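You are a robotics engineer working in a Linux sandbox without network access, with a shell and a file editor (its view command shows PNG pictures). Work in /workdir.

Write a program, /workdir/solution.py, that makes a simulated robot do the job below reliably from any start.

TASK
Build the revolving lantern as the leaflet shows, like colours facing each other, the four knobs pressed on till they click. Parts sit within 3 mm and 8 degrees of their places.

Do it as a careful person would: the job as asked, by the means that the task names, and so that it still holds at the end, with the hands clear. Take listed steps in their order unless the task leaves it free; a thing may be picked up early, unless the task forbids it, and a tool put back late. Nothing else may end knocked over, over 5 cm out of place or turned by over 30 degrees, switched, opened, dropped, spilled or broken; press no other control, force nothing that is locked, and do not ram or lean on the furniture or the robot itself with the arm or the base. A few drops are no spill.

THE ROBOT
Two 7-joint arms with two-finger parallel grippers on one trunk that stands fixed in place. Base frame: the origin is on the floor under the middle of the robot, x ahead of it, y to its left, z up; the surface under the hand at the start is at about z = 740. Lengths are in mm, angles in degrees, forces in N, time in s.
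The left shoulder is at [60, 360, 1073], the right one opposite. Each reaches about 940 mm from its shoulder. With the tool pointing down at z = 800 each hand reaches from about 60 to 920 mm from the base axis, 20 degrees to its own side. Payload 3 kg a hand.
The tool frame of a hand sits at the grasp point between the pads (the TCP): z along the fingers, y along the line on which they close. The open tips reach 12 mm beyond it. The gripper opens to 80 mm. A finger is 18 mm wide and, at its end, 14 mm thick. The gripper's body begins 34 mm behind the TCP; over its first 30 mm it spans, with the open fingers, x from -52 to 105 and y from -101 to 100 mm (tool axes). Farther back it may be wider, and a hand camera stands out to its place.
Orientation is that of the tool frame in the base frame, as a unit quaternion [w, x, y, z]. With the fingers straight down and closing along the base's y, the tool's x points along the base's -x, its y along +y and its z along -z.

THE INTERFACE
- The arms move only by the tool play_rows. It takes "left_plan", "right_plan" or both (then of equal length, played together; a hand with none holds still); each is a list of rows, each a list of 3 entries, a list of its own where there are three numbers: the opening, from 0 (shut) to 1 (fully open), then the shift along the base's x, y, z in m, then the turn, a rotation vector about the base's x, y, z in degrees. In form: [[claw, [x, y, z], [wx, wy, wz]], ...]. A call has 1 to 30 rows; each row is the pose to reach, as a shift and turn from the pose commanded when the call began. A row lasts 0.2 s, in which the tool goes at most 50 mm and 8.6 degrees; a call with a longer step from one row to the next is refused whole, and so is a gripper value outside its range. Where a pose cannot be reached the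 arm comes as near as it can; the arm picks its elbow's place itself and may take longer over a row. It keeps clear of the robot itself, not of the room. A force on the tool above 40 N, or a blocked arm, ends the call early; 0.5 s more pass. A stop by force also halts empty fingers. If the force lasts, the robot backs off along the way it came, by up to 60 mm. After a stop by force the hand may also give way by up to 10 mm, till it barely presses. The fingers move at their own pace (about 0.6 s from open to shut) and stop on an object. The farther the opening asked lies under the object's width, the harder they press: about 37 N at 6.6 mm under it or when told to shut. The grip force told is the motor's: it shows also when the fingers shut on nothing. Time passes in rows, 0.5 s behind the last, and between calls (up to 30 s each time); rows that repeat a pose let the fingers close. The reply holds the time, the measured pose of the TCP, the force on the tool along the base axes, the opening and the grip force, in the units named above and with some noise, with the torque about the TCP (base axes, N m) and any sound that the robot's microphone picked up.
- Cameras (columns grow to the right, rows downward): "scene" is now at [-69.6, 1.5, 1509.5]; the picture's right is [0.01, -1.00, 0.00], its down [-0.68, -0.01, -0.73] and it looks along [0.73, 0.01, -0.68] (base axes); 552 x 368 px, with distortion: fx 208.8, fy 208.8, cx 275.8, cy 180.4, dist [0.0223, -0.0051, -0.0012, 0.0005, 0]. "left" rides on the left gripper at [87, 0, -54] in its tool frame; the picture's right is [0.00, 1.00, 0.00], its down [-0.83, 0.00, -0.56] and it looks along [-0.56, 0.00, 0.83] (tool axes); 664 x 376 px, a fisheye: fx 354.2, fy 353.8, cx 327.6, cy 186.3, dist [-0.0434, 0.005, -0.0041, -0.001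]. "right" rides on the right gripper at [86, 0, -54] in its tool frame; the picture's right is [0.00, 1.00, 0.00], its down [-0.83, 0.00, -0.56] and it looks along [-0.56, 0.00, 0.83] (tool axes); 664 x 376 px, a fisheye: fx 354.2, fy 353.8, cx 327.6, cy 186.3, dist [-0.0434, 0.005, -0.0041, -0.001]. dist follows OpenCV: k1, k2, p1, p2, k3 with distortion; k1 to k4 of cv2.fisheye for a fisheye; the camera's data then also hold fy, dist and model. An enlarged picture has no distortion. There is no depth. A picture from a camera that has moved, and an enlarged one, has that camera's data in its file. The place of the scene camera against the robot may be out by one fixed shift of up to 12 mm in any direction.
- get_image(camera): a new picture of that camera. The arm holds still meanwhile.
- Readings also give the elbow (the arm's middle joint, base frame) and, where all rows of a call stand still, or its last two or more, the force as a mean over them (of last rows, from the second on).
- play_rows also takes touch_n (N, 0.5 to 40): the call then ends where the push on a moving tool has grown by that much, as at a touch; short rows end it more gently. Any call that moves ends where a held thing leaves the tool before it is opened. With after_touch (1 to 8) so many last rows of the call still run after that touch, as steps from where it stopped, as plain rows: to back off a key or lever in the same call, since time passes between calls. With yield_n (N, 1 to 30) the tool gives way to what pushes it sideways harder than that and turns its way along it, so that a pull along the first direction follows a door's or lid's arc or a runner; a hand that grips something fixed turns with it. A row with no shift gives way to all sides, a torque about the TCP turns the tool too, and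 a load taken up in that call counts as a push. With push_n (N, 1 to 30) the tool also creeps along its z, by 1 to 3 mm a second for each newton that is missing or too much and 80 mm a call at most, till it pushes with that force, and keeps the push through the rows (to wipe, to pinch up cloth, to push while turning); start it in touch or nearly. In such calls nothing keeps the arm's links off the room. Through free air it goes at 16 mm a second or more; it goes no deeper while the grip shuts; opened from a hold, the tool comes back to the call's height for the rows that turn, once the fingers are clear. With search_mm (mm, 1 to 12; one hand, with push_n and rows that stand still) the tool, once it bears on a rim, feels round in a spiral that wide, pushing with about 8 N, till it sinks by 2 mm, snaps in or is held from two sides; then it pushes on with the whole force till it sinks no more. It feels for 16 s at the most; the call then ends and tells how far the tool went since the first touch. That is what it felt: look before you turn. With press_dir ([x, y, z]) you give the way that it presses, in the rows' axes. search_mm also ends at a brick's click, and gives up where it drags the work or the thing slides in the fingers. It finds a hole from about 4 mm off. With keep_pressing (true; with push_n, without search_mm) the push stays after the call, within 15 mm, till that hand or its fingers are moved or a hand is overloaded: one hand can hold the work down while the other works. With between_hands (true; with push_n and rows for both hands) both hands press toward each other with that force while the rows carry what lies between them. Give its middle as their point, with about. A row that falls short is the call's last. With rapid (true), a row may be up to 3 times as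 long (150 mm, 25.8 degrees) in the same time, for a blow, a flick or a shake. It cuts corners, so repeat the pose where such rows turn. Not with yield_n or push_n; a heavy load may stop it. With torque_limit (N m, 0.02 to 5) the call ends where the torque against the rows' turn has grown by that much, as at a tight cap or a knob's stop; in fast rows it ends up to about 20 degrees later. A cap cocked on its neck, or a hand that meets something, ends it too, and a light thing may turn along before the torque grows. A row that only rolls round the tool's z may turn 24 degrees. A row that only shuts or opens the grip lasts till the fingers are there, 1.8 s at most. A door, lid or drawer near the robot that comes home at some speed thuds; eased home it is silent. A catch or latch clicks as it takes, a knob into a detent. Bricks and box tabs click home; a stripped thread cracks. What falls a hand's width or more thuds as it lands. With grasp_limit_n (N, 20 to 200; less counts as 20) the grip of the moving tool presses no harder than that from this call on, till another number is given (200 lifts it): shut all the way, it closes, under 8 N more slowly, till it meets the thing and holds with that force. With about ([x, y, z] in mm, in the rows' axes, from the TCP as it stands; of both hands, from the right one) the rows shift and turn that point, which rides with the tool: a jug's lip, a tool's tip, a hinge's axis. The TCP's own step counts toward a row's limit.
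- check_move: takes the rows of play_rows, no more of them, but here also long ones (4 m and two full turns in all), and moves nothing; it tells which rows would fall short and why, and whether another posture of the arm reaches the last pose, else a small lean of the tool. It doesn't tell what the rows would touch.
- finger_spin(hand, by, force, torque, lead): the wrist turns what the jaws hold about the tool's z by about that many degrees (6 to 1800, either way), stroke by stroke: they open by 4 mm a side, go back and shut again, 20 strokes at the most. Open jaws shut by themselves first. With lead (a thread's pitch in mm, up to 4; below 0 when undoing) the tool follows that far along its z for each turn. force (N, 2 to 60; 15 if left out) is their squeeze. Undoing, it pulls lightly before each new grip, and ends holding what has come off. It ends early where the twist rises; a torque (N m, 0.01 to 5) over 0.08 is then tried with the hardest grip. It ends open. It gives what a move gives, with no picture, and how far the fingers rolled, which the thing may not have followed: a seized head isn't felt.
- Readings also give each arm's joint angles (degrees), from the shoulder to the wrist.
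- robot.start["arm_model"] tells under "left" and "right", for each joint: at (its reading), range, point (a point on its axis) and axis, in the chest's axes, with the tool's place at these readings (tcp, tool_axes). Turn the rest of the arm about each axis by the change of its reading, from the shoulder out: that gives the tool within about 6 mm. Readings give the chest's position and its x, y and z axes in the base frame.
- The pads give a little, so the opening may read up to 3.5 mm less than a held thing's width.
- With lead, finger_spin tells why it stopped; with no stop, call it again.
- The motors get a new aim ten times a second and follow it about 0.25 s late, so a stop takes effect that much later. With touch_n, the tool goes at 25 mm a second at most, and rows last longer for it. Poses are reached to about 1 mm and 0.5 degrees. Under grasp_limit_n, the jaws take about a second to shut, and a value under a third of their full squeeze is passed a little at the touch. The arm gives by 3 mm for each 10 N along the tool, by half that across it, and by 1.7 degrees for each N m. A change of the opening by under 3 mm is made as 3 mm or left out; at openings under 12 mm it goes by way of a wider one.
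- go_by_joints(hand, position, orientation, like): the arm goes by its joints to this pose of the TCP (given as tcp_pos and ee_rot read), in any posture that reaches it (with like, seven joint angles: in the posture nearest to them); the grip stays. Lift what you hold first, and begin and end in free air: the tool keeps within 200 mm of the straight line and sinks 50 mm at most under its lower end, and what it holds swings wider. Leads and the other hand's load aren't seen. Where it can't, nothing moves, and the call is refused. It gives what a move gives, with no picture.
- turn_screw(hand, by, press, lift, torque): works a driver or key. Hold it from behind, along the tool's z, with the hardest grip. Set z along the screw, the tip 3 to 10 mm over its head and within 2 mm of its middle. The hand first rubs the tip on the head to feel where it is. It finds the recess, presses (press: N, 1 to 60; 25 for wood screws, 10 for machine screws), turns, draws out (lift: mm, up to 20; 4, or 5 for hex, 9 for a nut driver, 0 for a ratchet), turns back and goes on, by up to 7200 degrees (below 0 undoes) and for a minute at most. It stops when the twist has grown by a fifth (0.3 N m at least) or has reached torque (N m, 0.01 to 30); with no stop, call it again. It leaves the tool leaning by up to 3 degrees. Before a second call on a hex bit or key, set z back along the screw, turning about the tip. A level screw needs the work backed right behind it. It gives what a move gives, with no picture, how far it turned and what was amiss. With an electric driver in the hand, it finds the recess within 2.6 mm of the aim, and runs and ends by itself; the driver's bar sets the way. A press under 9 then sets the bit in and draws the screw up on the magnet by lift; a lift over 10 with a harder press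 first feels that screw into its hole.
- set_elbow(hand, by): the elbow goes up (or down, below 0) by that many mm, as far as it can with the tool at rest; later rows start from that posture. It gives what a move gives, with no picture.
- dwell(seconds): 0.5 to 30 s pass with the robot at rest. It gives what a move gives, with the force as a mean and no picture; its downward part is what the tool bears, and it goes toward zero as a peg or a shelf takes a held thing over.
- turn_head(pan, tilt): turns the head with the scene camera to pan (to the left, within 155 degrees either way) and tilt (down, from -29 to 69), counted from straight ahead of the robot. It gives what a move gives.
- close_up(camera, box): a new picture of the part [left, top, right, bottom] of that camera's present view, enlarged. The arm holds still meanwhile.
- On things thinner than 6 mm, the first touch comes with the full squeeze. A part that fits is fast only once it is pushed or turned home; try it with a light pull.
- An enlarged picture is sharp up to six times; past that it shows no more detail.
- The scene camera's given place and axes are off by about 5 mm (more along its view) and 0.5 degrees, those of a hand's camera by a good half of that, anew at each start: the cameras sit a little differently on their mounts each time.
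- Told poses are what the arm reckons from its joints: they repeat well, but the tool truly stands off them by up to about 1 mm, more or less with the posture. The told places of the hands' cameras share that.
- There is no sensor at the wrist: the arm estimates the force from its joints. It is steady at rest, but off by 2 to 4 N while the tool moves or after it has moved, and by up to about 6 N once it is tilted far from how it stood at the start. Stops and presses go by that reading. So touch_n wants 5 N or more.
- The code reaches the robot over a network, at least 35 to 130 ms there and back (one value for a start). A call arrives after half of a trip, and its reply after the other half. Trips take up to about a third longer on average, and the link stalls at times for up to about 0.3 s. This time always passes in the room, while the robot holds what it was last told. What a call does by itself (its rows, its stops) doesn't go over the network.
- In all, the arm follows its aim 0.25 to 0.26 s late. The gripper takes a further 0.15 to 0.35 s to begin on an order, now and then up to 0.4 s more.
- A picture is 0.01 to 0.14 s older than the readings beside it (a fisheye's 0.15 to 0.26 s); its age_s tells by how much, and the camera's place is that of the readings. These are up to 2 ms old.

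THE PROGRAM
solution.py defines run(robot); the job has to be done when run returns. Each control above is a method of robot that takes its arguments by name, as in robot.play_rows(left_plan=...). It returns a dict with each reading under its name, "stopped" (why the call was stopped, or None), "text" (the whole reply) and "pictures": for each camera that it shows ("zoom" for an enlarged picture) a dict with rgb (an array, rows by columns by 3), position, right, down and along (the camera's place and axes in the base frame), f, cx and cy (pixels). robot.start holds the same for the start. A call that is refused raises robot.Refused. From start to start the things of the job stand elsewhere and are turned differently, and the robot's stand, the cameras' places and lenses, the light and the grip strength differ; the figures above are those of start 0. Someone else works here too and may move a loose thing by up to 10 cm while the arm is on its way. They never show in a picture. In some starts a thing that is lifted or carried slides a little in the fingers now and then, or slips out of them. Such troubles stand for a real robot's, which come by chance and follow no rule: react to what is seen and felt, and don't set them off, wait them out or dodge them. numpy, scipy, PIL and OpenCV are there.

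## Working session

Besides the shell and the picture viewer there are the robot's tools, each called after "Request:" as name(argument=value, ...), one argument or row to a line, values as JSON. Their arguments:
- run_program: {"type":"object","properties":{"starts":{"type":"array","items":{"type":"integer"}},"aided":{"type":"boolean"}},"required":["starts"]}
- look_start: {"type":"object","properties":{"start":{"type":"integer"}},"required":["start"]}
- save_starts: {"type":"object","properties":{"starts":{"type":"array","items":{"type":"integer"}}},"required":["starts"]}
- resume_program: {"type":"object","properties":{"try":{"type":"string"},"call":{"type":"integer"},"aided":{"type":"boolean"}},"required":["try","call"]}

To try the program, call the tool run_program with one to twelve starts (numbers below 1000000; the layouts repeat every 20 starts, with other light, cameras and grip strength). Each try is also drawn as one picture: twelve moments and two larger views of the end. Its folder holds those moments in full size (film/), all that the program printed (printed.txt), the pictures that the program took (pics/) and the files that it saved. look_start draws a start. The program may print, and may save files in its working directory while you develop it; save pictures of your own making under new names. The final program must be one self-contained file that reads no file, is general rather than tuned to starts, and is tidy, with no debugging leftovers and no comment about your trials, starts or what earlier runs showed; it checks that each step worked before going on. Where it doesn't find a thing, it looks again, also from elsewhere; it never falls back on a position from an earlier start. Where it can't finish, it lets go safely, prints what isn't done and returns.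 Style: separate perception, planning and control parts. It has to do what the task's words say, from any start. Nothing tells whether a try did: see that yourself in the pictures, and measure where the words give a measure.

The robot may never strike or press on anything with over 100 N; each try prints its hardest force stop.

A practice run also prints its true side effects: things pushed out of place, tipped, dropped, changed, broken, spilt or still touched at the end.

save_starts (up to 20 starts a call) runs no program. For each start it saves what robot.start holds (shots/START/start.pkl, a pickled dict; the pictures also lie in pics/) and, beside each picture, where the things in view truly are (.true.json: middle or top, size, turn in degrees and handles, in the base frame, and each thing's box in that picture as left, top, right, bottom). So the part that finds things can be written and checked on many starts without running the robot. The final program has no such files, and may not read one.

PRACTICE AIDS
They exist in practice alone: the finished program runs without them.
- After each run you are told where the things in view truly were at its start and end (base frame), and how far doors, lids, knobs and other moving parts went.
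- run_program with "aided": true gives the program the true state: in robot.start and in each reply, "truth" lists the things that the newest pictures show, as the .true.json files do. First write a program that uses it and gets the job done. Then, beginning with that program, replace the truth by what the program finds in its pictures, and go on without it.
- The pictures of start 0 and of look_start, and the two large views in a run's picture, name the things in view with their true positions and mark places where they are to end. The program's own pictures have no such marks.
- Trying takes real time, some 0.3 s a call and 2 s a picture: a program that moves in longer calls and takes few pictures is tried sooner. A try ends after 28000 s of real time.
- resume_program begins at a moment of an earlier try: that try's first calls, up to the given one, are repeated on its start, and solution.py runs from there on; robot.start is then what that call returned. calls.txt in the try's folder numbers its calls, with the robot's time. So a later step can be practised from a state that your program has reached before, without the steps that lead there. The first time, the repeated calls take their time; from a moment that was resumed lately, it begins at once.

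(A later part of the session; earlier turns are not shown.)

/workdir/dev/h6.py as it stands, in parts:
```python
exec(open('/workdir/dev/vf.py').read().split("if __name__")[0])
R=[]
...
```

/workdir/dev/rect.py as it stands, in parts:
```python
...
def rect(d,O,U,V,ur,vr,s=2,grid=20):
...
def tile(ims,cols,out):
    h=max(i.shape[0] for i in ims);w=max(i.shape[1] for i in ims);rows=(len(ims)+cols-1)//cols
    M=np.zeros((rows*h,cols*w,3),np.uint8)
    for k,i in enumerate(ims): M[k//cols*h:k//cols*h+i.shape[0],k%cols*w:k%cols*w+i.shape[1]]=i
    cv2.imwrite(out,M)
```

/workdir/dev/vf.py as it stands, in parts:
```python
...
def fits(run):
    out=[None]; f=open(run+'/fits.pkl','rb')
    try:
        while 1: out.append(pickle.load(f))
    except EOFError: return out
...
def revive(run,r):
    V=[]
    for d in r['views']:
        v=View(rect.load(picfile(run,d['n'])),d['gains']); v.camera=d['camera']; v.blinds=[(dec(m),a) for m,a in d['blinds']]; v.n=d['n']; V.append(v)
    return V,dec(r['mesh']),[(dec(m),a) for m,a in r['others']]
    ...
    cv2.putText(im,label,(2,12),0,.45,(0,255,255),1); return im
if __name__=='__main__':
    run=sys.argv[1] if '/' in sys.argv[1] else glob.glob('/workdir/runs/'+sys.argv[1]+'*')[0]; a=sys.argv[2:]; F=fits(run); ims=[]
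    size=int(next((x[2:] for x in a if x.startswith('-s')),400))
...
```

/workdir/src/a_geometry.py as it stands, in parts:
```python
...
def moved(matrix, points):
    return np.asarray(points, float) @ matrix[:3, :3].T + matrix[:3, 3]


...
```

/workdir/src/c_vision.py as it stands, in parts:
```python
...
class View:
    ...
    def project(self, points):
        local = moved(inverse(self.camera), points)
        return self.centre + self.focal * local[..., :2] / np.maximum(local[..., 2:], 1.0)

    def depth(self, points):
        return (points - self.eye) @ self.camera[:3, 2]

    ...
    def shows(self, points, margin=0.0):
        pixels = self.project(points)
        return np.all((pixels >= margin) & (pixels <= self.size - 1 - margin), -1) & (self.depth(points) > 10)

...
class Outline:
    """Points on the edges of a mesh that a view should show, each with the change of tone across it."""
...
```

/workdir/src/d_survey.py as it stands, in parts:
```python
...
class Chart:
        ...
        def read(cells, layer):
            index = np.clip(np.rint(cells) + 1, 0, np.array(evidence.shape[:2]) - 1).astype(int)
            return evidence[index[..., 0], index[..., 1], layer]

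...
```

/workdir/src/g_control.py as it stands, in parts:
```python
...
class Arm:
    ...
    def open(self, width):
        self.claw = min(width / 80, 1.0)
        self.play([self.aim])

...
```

View /tmp/m.png

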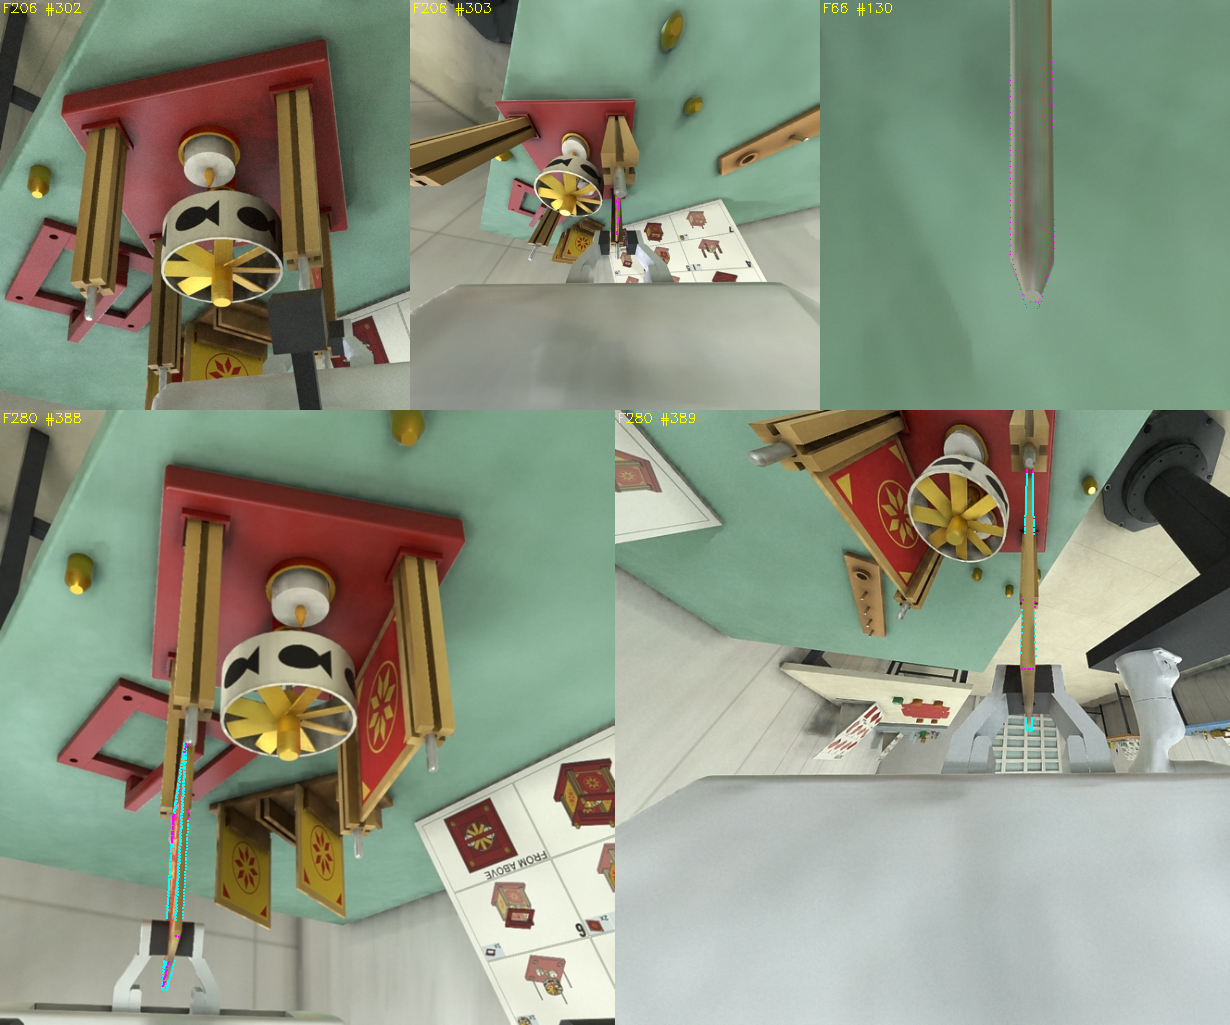

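```bash
cd /workdir && ./sb 023_start11 50 1 | grep -v "sink\|c0.00 (.* 0.0) >" | cut -c1-110 | head -44; grep -c "" runs/023_start5/log.txt;  grep -n "SETBACK\|^add knob\|press_on" runs/023_start5/log.txt | cut -c1-90
```

```text
   #499 L n4 c0.00 (0.0 0.0 1.5) > (703.7 106.2 927.7) w15.6 F(1 -1 -1)
    #501 L n6 c0.00 (0.0 0.0 -8.3) touch=7.0 > (704.0 106.0 926.8) w15.6 F(1 -1 -0) STOP
   #502 L n4 c0.00 (0.0 0.0 1.6) > (704.0 105.9 928.6) w15.6 F(0 -1 -2)
    #504 L n7 c0.00 (0.0 0.0 -9.1) touch=7.0 > (703.1 105.4 927.0) w15.6 F(2 -2 -0) STOP
    #505 L n6 c0.00 (0.0 0.0 -7.6) touch=7.0 > (703.1 105.5 926.9) w15.6 F(1 -2 -1) STOP
   #506 L n4 c0.00 (0.0 0.0 1.5) > (703.3 105.2 928.0) w15.6 F(2 -2 -2)
    #508 L n6 c0.00 (0.0 0.0 -8.6) touch=7.0 > (704.4 105.4 926.6) w15.6 F(-0 -2 -0) STOP
    #509 L n5 c0.00 (0.0 0.0 -7.2) touch=7.0 > (704.4 105.4 926.5) w15.6 F(0 -3 -0) STOP
   #510 L n4 c0.00 (0.0 0.0 1.9) > (704.0 105.4 928.3) w15.6 F(1 -1 -2)
    #512 L n6 c0.00 (0.0 0.0 -8.9) touch=7.0 > (702.0 106.4 926.1) w15.6 F(-0 0 0) STOP
    #513 L n5 c0.00 (0.0 0.0 -6.7) touch=7.0 > (702.0 106.5 926.0) w15.6 F(0 0 -1) STOP
   #514 L n4 c0.00 (0.0 0.0 2.4) > (702.2 106.5 928.4) w15.6 F(0 -2 -1)
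  #515 L n4 c0.00 (0.0 0.0 5.0) > (702.2 106.4 933.3) w15.6 F(-0 -1 -2)
  F356 lantern [516, 517] sup 0.54 d (0 0.0 0.0 0 0 0.0) [713.8 14.3 740.0|-36.6 t0.0]
  F359 knob [516, 517] sup 0.83 d (-0.7 0.7 0.1 0.4 0.6 0) [698.4 106.4 916.0|-21.7 t0.9]
  feel_in left [-65.0 65.0 154.5|15.0 t0.0]
    #519 L n7 c0.00 (0.0 0.0 -14.1) touch=7.0 > (704.2 105.8 926.6) w15.6 F(0 1 1) STOP
    #520 L n5 c0.00 (0.0 0.0 -7.3) touch=7.0 > (704.2 105.8 926.6) w15.6 F(0 1 1) STOP
   #521 L n4 c0.00 (0.0 0.0 1.7) > (704.1 105.6 927.9) w15.6 F(0 -1 -1)
    #523 L n6 c0.00 (0.0 0.0 -8.6) touch=7.0 > (704.2 106.0 926.4) w15.6 F(-0 -1 -1) STOP
    #524 L n5 c0.00 (0.0 0.0 -7.1) touch=7.0 > (704.3 106.1 926.3) w15.6 F(-0 -1 0) STOP
   #525 L n4 c0.00 (0.0 0.0 2.0) > (704.3 106.0 928.8) w15.6 F(-0 1 -1)
    #527 L n7 c0.00 (0.0 0.0 -9.4) touch=7.0 > (703.2 105.1 926.5) w15.6 F(0 -1 -2) STOP
    #528 L n5 c0.00 (0.0 0.0 -7.2) touch=7.0 > (703.1 105.1 926.4) w15.6 F(-0 -1 0) STOP
   #529 L n4 c0.00 (0.0 0.0 1.9) > (703.3 104.9 928.1) w15.6 F(-0 -1 -1)
    #531 L n7 c0.00 (0.0 0.0 -9.1) touch=7.0 > (704.9 105.0 926.3) w15.6 F(1 -1 0) STOP
    #532 L n5 c0.00 (0.0 0.0 -7.0) touch=7.0 > (704.9 105.0 926.3) w15.6 F(0 -1 0) STOP
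   #533 L n4 c0.00 (0.0 0.0 2.0) > (705.1 105.0 928.1) w15.6 F(-2 -2 -2)
    #535 L n7 c0.00 (0.0 0.0 -9.1) touch=7.0 > (703.1 105.6 926.3) w15.6 F(2 -1 -2) STOP
    #536 L n5 c0.00 (0.0 0.0 -7.0) touch=7.0 > (703.0 105.7 926.2) w15.6 F(1 -1 -2) STOP
   #537 L n4 c0.00 (0.0 0.0 2.1) > (703.0 105.7 928.1) w15.6 F(0 -2 -0)
  #538 L n4 c0.00 (0.0 0.0 5.1) > (703.0 105.3 933.7) w15.6 F(1 -1 -2)
  SETBACK the knob would not go in
1440
632:  SETBACK the red panel would not go in
791:add knob [65.0 65.0 154.5|0.0 t0.0]
841:press_on knob[65.0 65.0 154.5|-30.0 t0.0]
855:add knob [65.0 -65.0 154.5|0.0 t0.0]
899:press_on knob[65.0 -65.0 154.5|-45.0 t0.0]
913:add knob [-65.0 65.0 154.5|0.0 t0.0]
953:press_on knob[-65.0 65.0 154.5|-30.0 t0.0]
968:add knob [-65.0 -65.0 154.5|0.0 t0.0]
1100:  SETBACK the knob would not go in
1106:add knob [-65.0 -65.0 154.5|0.0 t0.0]
1218:  SETBACK the knob would not go in
1224:add knob [-65.0 -65.0 154.5|0.0 t0.0]
1376:  SETBACK the knob would not go in
1382:add knob [-65.0 -65.0 154.5|0.0 t0.0]
1425:press_on knob[-65.0 -65.0 154.5|-75.0 t0.0]
```

```bash
cd /workdir && grep -n "add knob" runs/023_start11/log.txt | head -2; awk '/^add knob/{n++} n>=1' runs/023_start11/log.txt | sed 's/ *||.*//' | awk '/^add knob \[-65.0 65/{p=1} p' | grep -v "c0.00 (.* 0.0) >" | head -24 | cut -c1-110; sed -n '968,1000p' runs/023_start5/log.txt | sed 's/ *||.*//' | grep "F[0-9]* .*sup\|pick" | tail -12 | cut -c1-110
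```

```text
631:add knob [65.0 65.0 154.5|0.0 t0.0]
690:add knob [65.0 -65.0 154.5|0.0 t0.0]
add knob [-65.0 65.0 154.5|0.0 t0.0]
 pick left knob[600.9 174.4 740.0|-0.0 t0.0] pitch -0 g[ 0.  0. 18.] ease 1.00/1.00
  #450 R n10 c1.00 (-157.4 -138.9 126.4) > (570.9 -215.7 1082.2) w80.1 F(-2 2 0)
  #451 L n11 c0.34 (40.8 -61.4 -132.8) > (600.5 174.0 950.0) w27.1 F(0 0 -2)
  F322 knob [452] sup 0.53 d (1.5 -1.5 0.1 0.0 0.0 0.0) [602.4 173.0 740.1|-15.0 t0.0]
  F323 knob [452] sup 0.53 d (1.5 -1.5 0.1 0.0 0.0 0.0) [602.4 173.0 740.1|-15.0 t0.0]
  #453 L n3 c0.34 (1.6 -1.3 0.0) > (602.6 172.7 950.7) w27.1 F(-1 -2 -1)
  #454 L n8 c0.34 (0.0 0.0 -154.7) touch=7.0 > (602.6 172.9 796.1) w27.1 F(3 1 1)
  F324 knob [455] sup 0.82 d (-0.1 -0.1 0.4 0 0.0 0.0) [602.3 172.9 740.4|-15.0 t0.0]
  F325 knob [455] sup 0.82 d (-0.1 -0.1 0.4 0 0.0 0.0) [602.3 172.9 740.4|-15.0 t0.0]
  #456 L n3 c0.34 (-0.2 0.0 0.0) > (602.5 172.9 796.2) w27.1 F(3 1 1)
  #457 L n2 c0.34 (0.0 0.0 -38.0) touch=7.0 > (603.0 173.1 758.0) w27.1 F(0 -1 -0)
  #458 L n2 c0.00 (0.0 0.0 0.0) grasp=200.0 > (603.0 173.1 758.1) w15.6 F(0 -1 -0)
  #459 L n4 c0.00 (0.0 0 30.0) > (602.4 173.0 787.9) w15.6 F(1 -1 -0)
 insert left [-65.0 65.0 154.5|15.0 t0.0]
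  #460 L n12 c0.00 (98.4 -68.1 188.7) > (700.4 104.3 976.7) w15.6 F(0 0 -2)
  F326 lantern [461, 462] sup 0.58 d (0.4 -0.9 0.0 0 0.0 0) [715.1 13.2 740.0|-36.4 t0.0]
  F327 lantern [461] sup 0.81 d (-1.5 1.1 0.1 0.0 0.0 -0.1) [713.6 14.3 740.1|-36.5 t0.0]
  F328 lantern [462] sup 0.73 d (-0.1 -0.5 0.2 0 0.0 0) [715.0 12.7 740.2|-36.4 t0.1]
  F329 knob [461, 462] sup 0.98 d (-1.6 -0.4 -0.1 -0.2 0.3 0.0) [698.9 104.0 958.6|-21.3 t0.2]
  #464 L n3 c0.00 (0.0 0.0 -42.5) touch=7.0 > (702.8 104.4 933.8) w15.6 F(-0 -1 -0)
  F330 lantern [465, 466] sup 0.61 d (-1.3 1.2 0.0 0.0 0.0 -0.1) [713.8 14.4 740.0|-36.5 t0.0]
  F331 lantern [465] sup 0.80 d (0 0.0 0.0 0 0 0.0) [713.7 14.4 740.0|-36.5 t0.0]
  F332 lantern [466] sup 0.84 d (1.2 -1.7 0.3 0 0.0 0.0) [715.0 12.7 740.3|-36.5 t0.0]
  F442 lantern [590] sup 0.93 d (-0.4 -0.4 0.7 0.0 0.1 0.0) [687.3 19.8 740.7|8.6 t0.1]
  F443 lantern [591] sup 0.89 d (0.3 -0.1 0.0 0.0 0 0.0) [687.9 20.1 740.0|8.6 t0.0]
  F444 knob [590, 591] sup 0.65 d (-0.6 -1.0 -0.1 -0.4 -0.1 0.0) [633.8 -55.9 958.8|-51.3 t0.3]
  F445 knob [590, 591] sup 0.65 d (-0.6 -0.9 0 -0.7 -0.3 0) [633.8 -55.9 958.9|-51.3 t0.5]
  F446 knob [590, 591] sup 0.80 d (-0.5 -1.1 7.7 -0.1 0.4 0.0) [633.8 -56.0 958.6|-51.3 t0.4]
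  F447 knob [590, 591] sup 0.19 d (6.9 -7.4 10.6 0.3 -0.3 0) [641.3 -62.3 951.5|-51.3 t0.5]
  F448 lantern [594, 595] sup 0.80 d (0.2 0.0 0.0 0 0.0 0.0) [687.9 20.2 740.0|8.6 t0.0]
  F449 lantern [594] sup 0.88 d (-0.3 -0.4 0.4 0.0 0.0 0.0) [687.5 19.8 740.4|8.6 t0.0]
  F450 lantern [595] sup 0.84 d (0.1 0.0 0.5 0.0 0.0 0.0) [688.0 20.2 740.5|8.6 t0.0]
  F451 knob [594, 595] sup 0.60 d (0.1 0.1 -0.4 0.2 -0.4 0) [633.5 -53.7 915.3|-51.3 t0.4]
  F452 knob [594, 595] sup 0.60 d (0.0 0.2 0.0 -1.4 -1.3 0) [633.4 -53.6 915.7|-51.3 t1.8]
  F453 knob [594, 595] sup 0.69 d (1.7 -1.5 6.0 2.0 0.8 0) [635.0 -55.3 913.7|-51.3 t2.3]
```

```bash
cd /workdir && cat > dev/vz.py <<'P'
"""vz.py RUN F... [-rMM] [-sPX]: zoom round the fitted part, with the outlines of it and of the others"""
exec(open('/workdir/dev/vf.py').read().split("if __name__")[0])
run=glob.glob('/workdir/runs/'+sys.argv[1]+'*')[0]; a=sys.argv[2:]; F=fits(run); ims=[]
size=int(next((x[2:] for x in a if x.startswith('-s')),400)); R=float(next((x[2:] for x in a if x.startswith('-r')),35))
for k in [int(x) for x in a if x.isdigit()]:
    V,m,o=revive(run,F[k]); at=F[k]['at']; B=[(m,at)]+o
    for v in V:
        p=moved(at,m.centre); c=v.project(p); s=size/(2*R*v.focal/v.depth(p)); A=np.array([[s,0,size/2-s*c[0]],[0,s,size/2-s*c[1]]])
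        im=cv2.warpAffine((v.rgb[:,:,::-1]*330).clip(0,255).astype(np.uint8),A,(size,size),flags=cv2.INTER_CUBIC)
        for j,(mm,aa) in enumerate(B):
            if np.linalg.norm(moved(aa,mm.centre)-p)>mm.radius+R*1.5 or not v.shows(moved(aa,mm.corners)).any(): continue
            O=Outline(v,mm,aa,B[:j]+B[j+1:],1500)
            for q in np.rint(O.pixels*s+A[:,2]).astype(int):
                if 0<=q.min() and q.max()<size: im[q[1]:q[1]+2,q[0]:q[0]+2]=(255,255,0) if j==0 else (255,0,255)
        cv2.putText(im,f'F{k} #{v.n} {v.focal/v.depth(p):.1f}px/mm',(2,12),0,.45,(0,255,255),1); ims.append(im)
rect.tile(ims,min(len(ims),1250//size),'/tmp/m.png')
P
python3 dev/vz.py 023_start11 359 -s400 && cp /tmp/m.png /tmp/m1.png && python3 dev/vz.py 023_start5 451 -s400 && python3 - <<'P'
import cv2,numpy as np
cv2.imwrite('/tmp/m.png',np.vstack([cv2.imread('/tmp/m1.png'),cv2.imread('/tmp/m.png')]))
P
awk '/^add knob/{n++} n>=4' runs/023_start11/log.txt | sed 's/ *||.*//' | grep -B9 -A1 -m1 "sink.* -6"| cut -c1-110;  sed -n '1382,1425p' runs/023_start5/log.txt | sed 's/ *||.*//' | grep -B1 -A1 -m1 "sink.* -6"| cut -c1-110; sed -n '1000,1030p' runs/023_start5/log.txt | grep STOP | cut -c1-90
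```

```text
   #604 L n4 c0.00 (0.0 0.0 6.6) > (700.5 104.9 928.7) w15.6 F(0 -1 -3)
   #605 L n4 c0.00 (1.2 1.1 0.0) > (701.4 106.6 928.5) w15.6 F(2 -2 -2)
   sink left [701.7 106.0 914.6|158.9 t24.4] 7.5
    #606 L n5 c0.00 (0.0 0.0 -6.4) touch=7.0 > (700.8 106.9 924.7) w15.6 F(-2 -3 -0) STOP
    #607 L n2 c0.00 (0.0 0.0 -2.6) touch=7.0 > (700.9 106.8 924.7) w15.6 F(-3 -1 3)
   #608 L n4 c0.00 (0.0 0.0 6.4) > (701.8 105.8 928.4) w15.6 F(1 -1 -1)
   #609 L n4 c0.00 (-1.6 0.8 0.0) > (699.9 107.4 929.3) w15.6 F(1 -3 -0)
   sink left [700.2 106.6 914.6|158.9 t24.4] 7.5
    #610 L n5 c0.00 (0.0 0.0 -7.2) touch=7.0 > (699.7 107.2 921.8) w15.6 F(2 -2 -1)
   sink left [700.2 106.6 914.6|158.9 t24.4] -6
    #611 L n9 c0.00 (0.0 0.0 -13.2) touch=7.0 > (700.1 106.5 916.3) w15.6 F(-1 -2 -0) STOP
    #845 L n7 c0.00 (0.0 0.0 -14.4) touch=7.0 > (633.5 -53.2 919.2) w15.5 F(-2 -2 1)
   sink left [634.0 -52.6 912.1|112.2 t3.5] -6
    #846 L n9 c0.00 (0.0 0.0 -13.1) touch=7.0 > (633.8 -52.9 914.2) w15.5 F(-1 -2 1) STOP
    #603 L n7 c0.00 (0.0 0.0 -14.3) touch=7.0 > (633.6 -51.6 926.8) w15.5 F(-2 -0 0) STOP 
    #604 L n6 c0.00 (0.0 0.0 -7.5) touch=7.0 > (633.6 -51.6 926.8) w15.5 F(-2 -0 0) STOP |
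    #607 L n6 c0.00 (0.0 0.0 -8.5) touch=7.0 > (634.5 -51.2 926.8) w15.5 F(-2 0 -0) STOP |
    #608 L n6 c0.00 (0.0 0.0 -7.5) touch=7.0 > (634.4 -51.3 926.8) w15.5 F(-1 -0 -1) STOP 
    #611 L n7 c0.00 (0.0 0.0 -9.2) touch=7.0 > (633.1 -51.9 926.8) w15.5 F(-2 0 -0) STOP |
    #612 L n6 c0.00 (0.0 0.0 -7.5) touch=7.0 > (633.0 -51.9 926.8) w15.5 F(-2 -0 -1) STOP 
```

View /tmp/m.png

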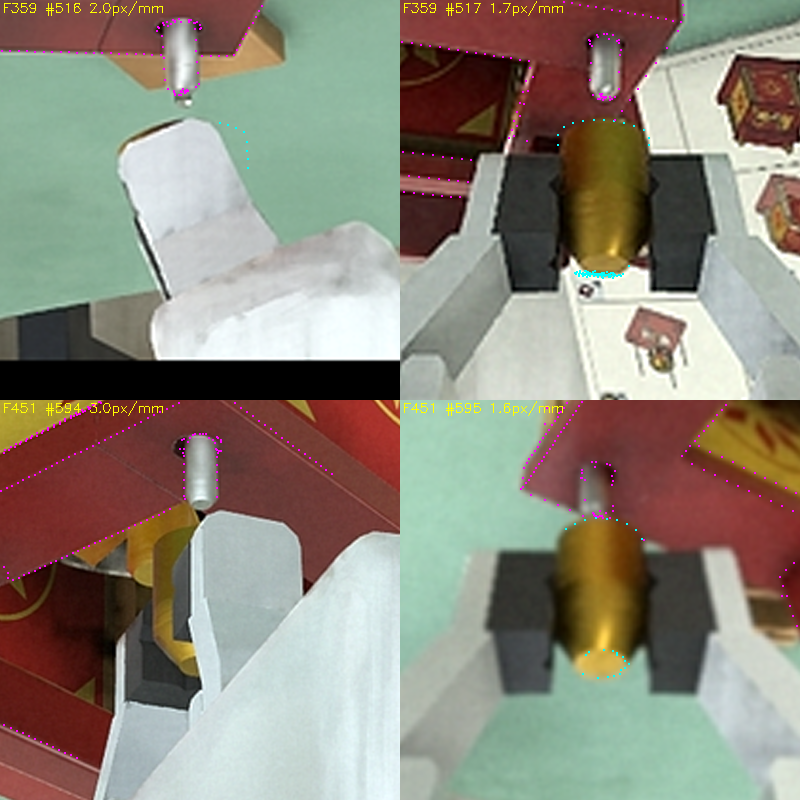

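```bash
cd /workdir && wc -l src/* dev/* && cat build.sh
```

```text
   151 src/a_geometry.py
   225 src/b_parts.py
   261 src/c_vision.py
   132 src/d_survey.py
   191 src/e_cameras.py
   408 src/f_planning.py
   151 src/g_control.py
   173 src/h_scout.py
   279 src/i_job.py
    24 dev/afterslip.py
    29 dev/common.py
    83 dev/dims.py
     9 dev/dims2.py
    32 dev/e1.py
    24 dev/e2.py
    39 dev/e3.py
    25 dev/e4.py
    14 dev/e5.py
    10 dev/f3.py
    36 dev/f4.py
    24 dev/feas.py
    11 dev/feas2.py
    14 dev/h1.py
    18 dev/h2.py
    13 dev/h3.py
    19 dev/h4.py
    16 dev/h5.py
    18 dev/h6.py
    56 dev/lib0.py
     4 dev/mat.py
    24 dev/rect.py
   103 dev/trace.py
    33 dev/vf.py
    16 dev/vz.py
    14 dev/x1.py
  2679 total
#!/bin/bash
# ./build.sh [final | extra dev files...]
cd /workdir
if [ "$1" = final ]; then cat src/[a-z]_*.py > solution.py; else cat src/[a-z]_*.py "$@" dev/trace.py > solution.py; fi
python3 -m py_compile solution.py && wc -l solution.py
```

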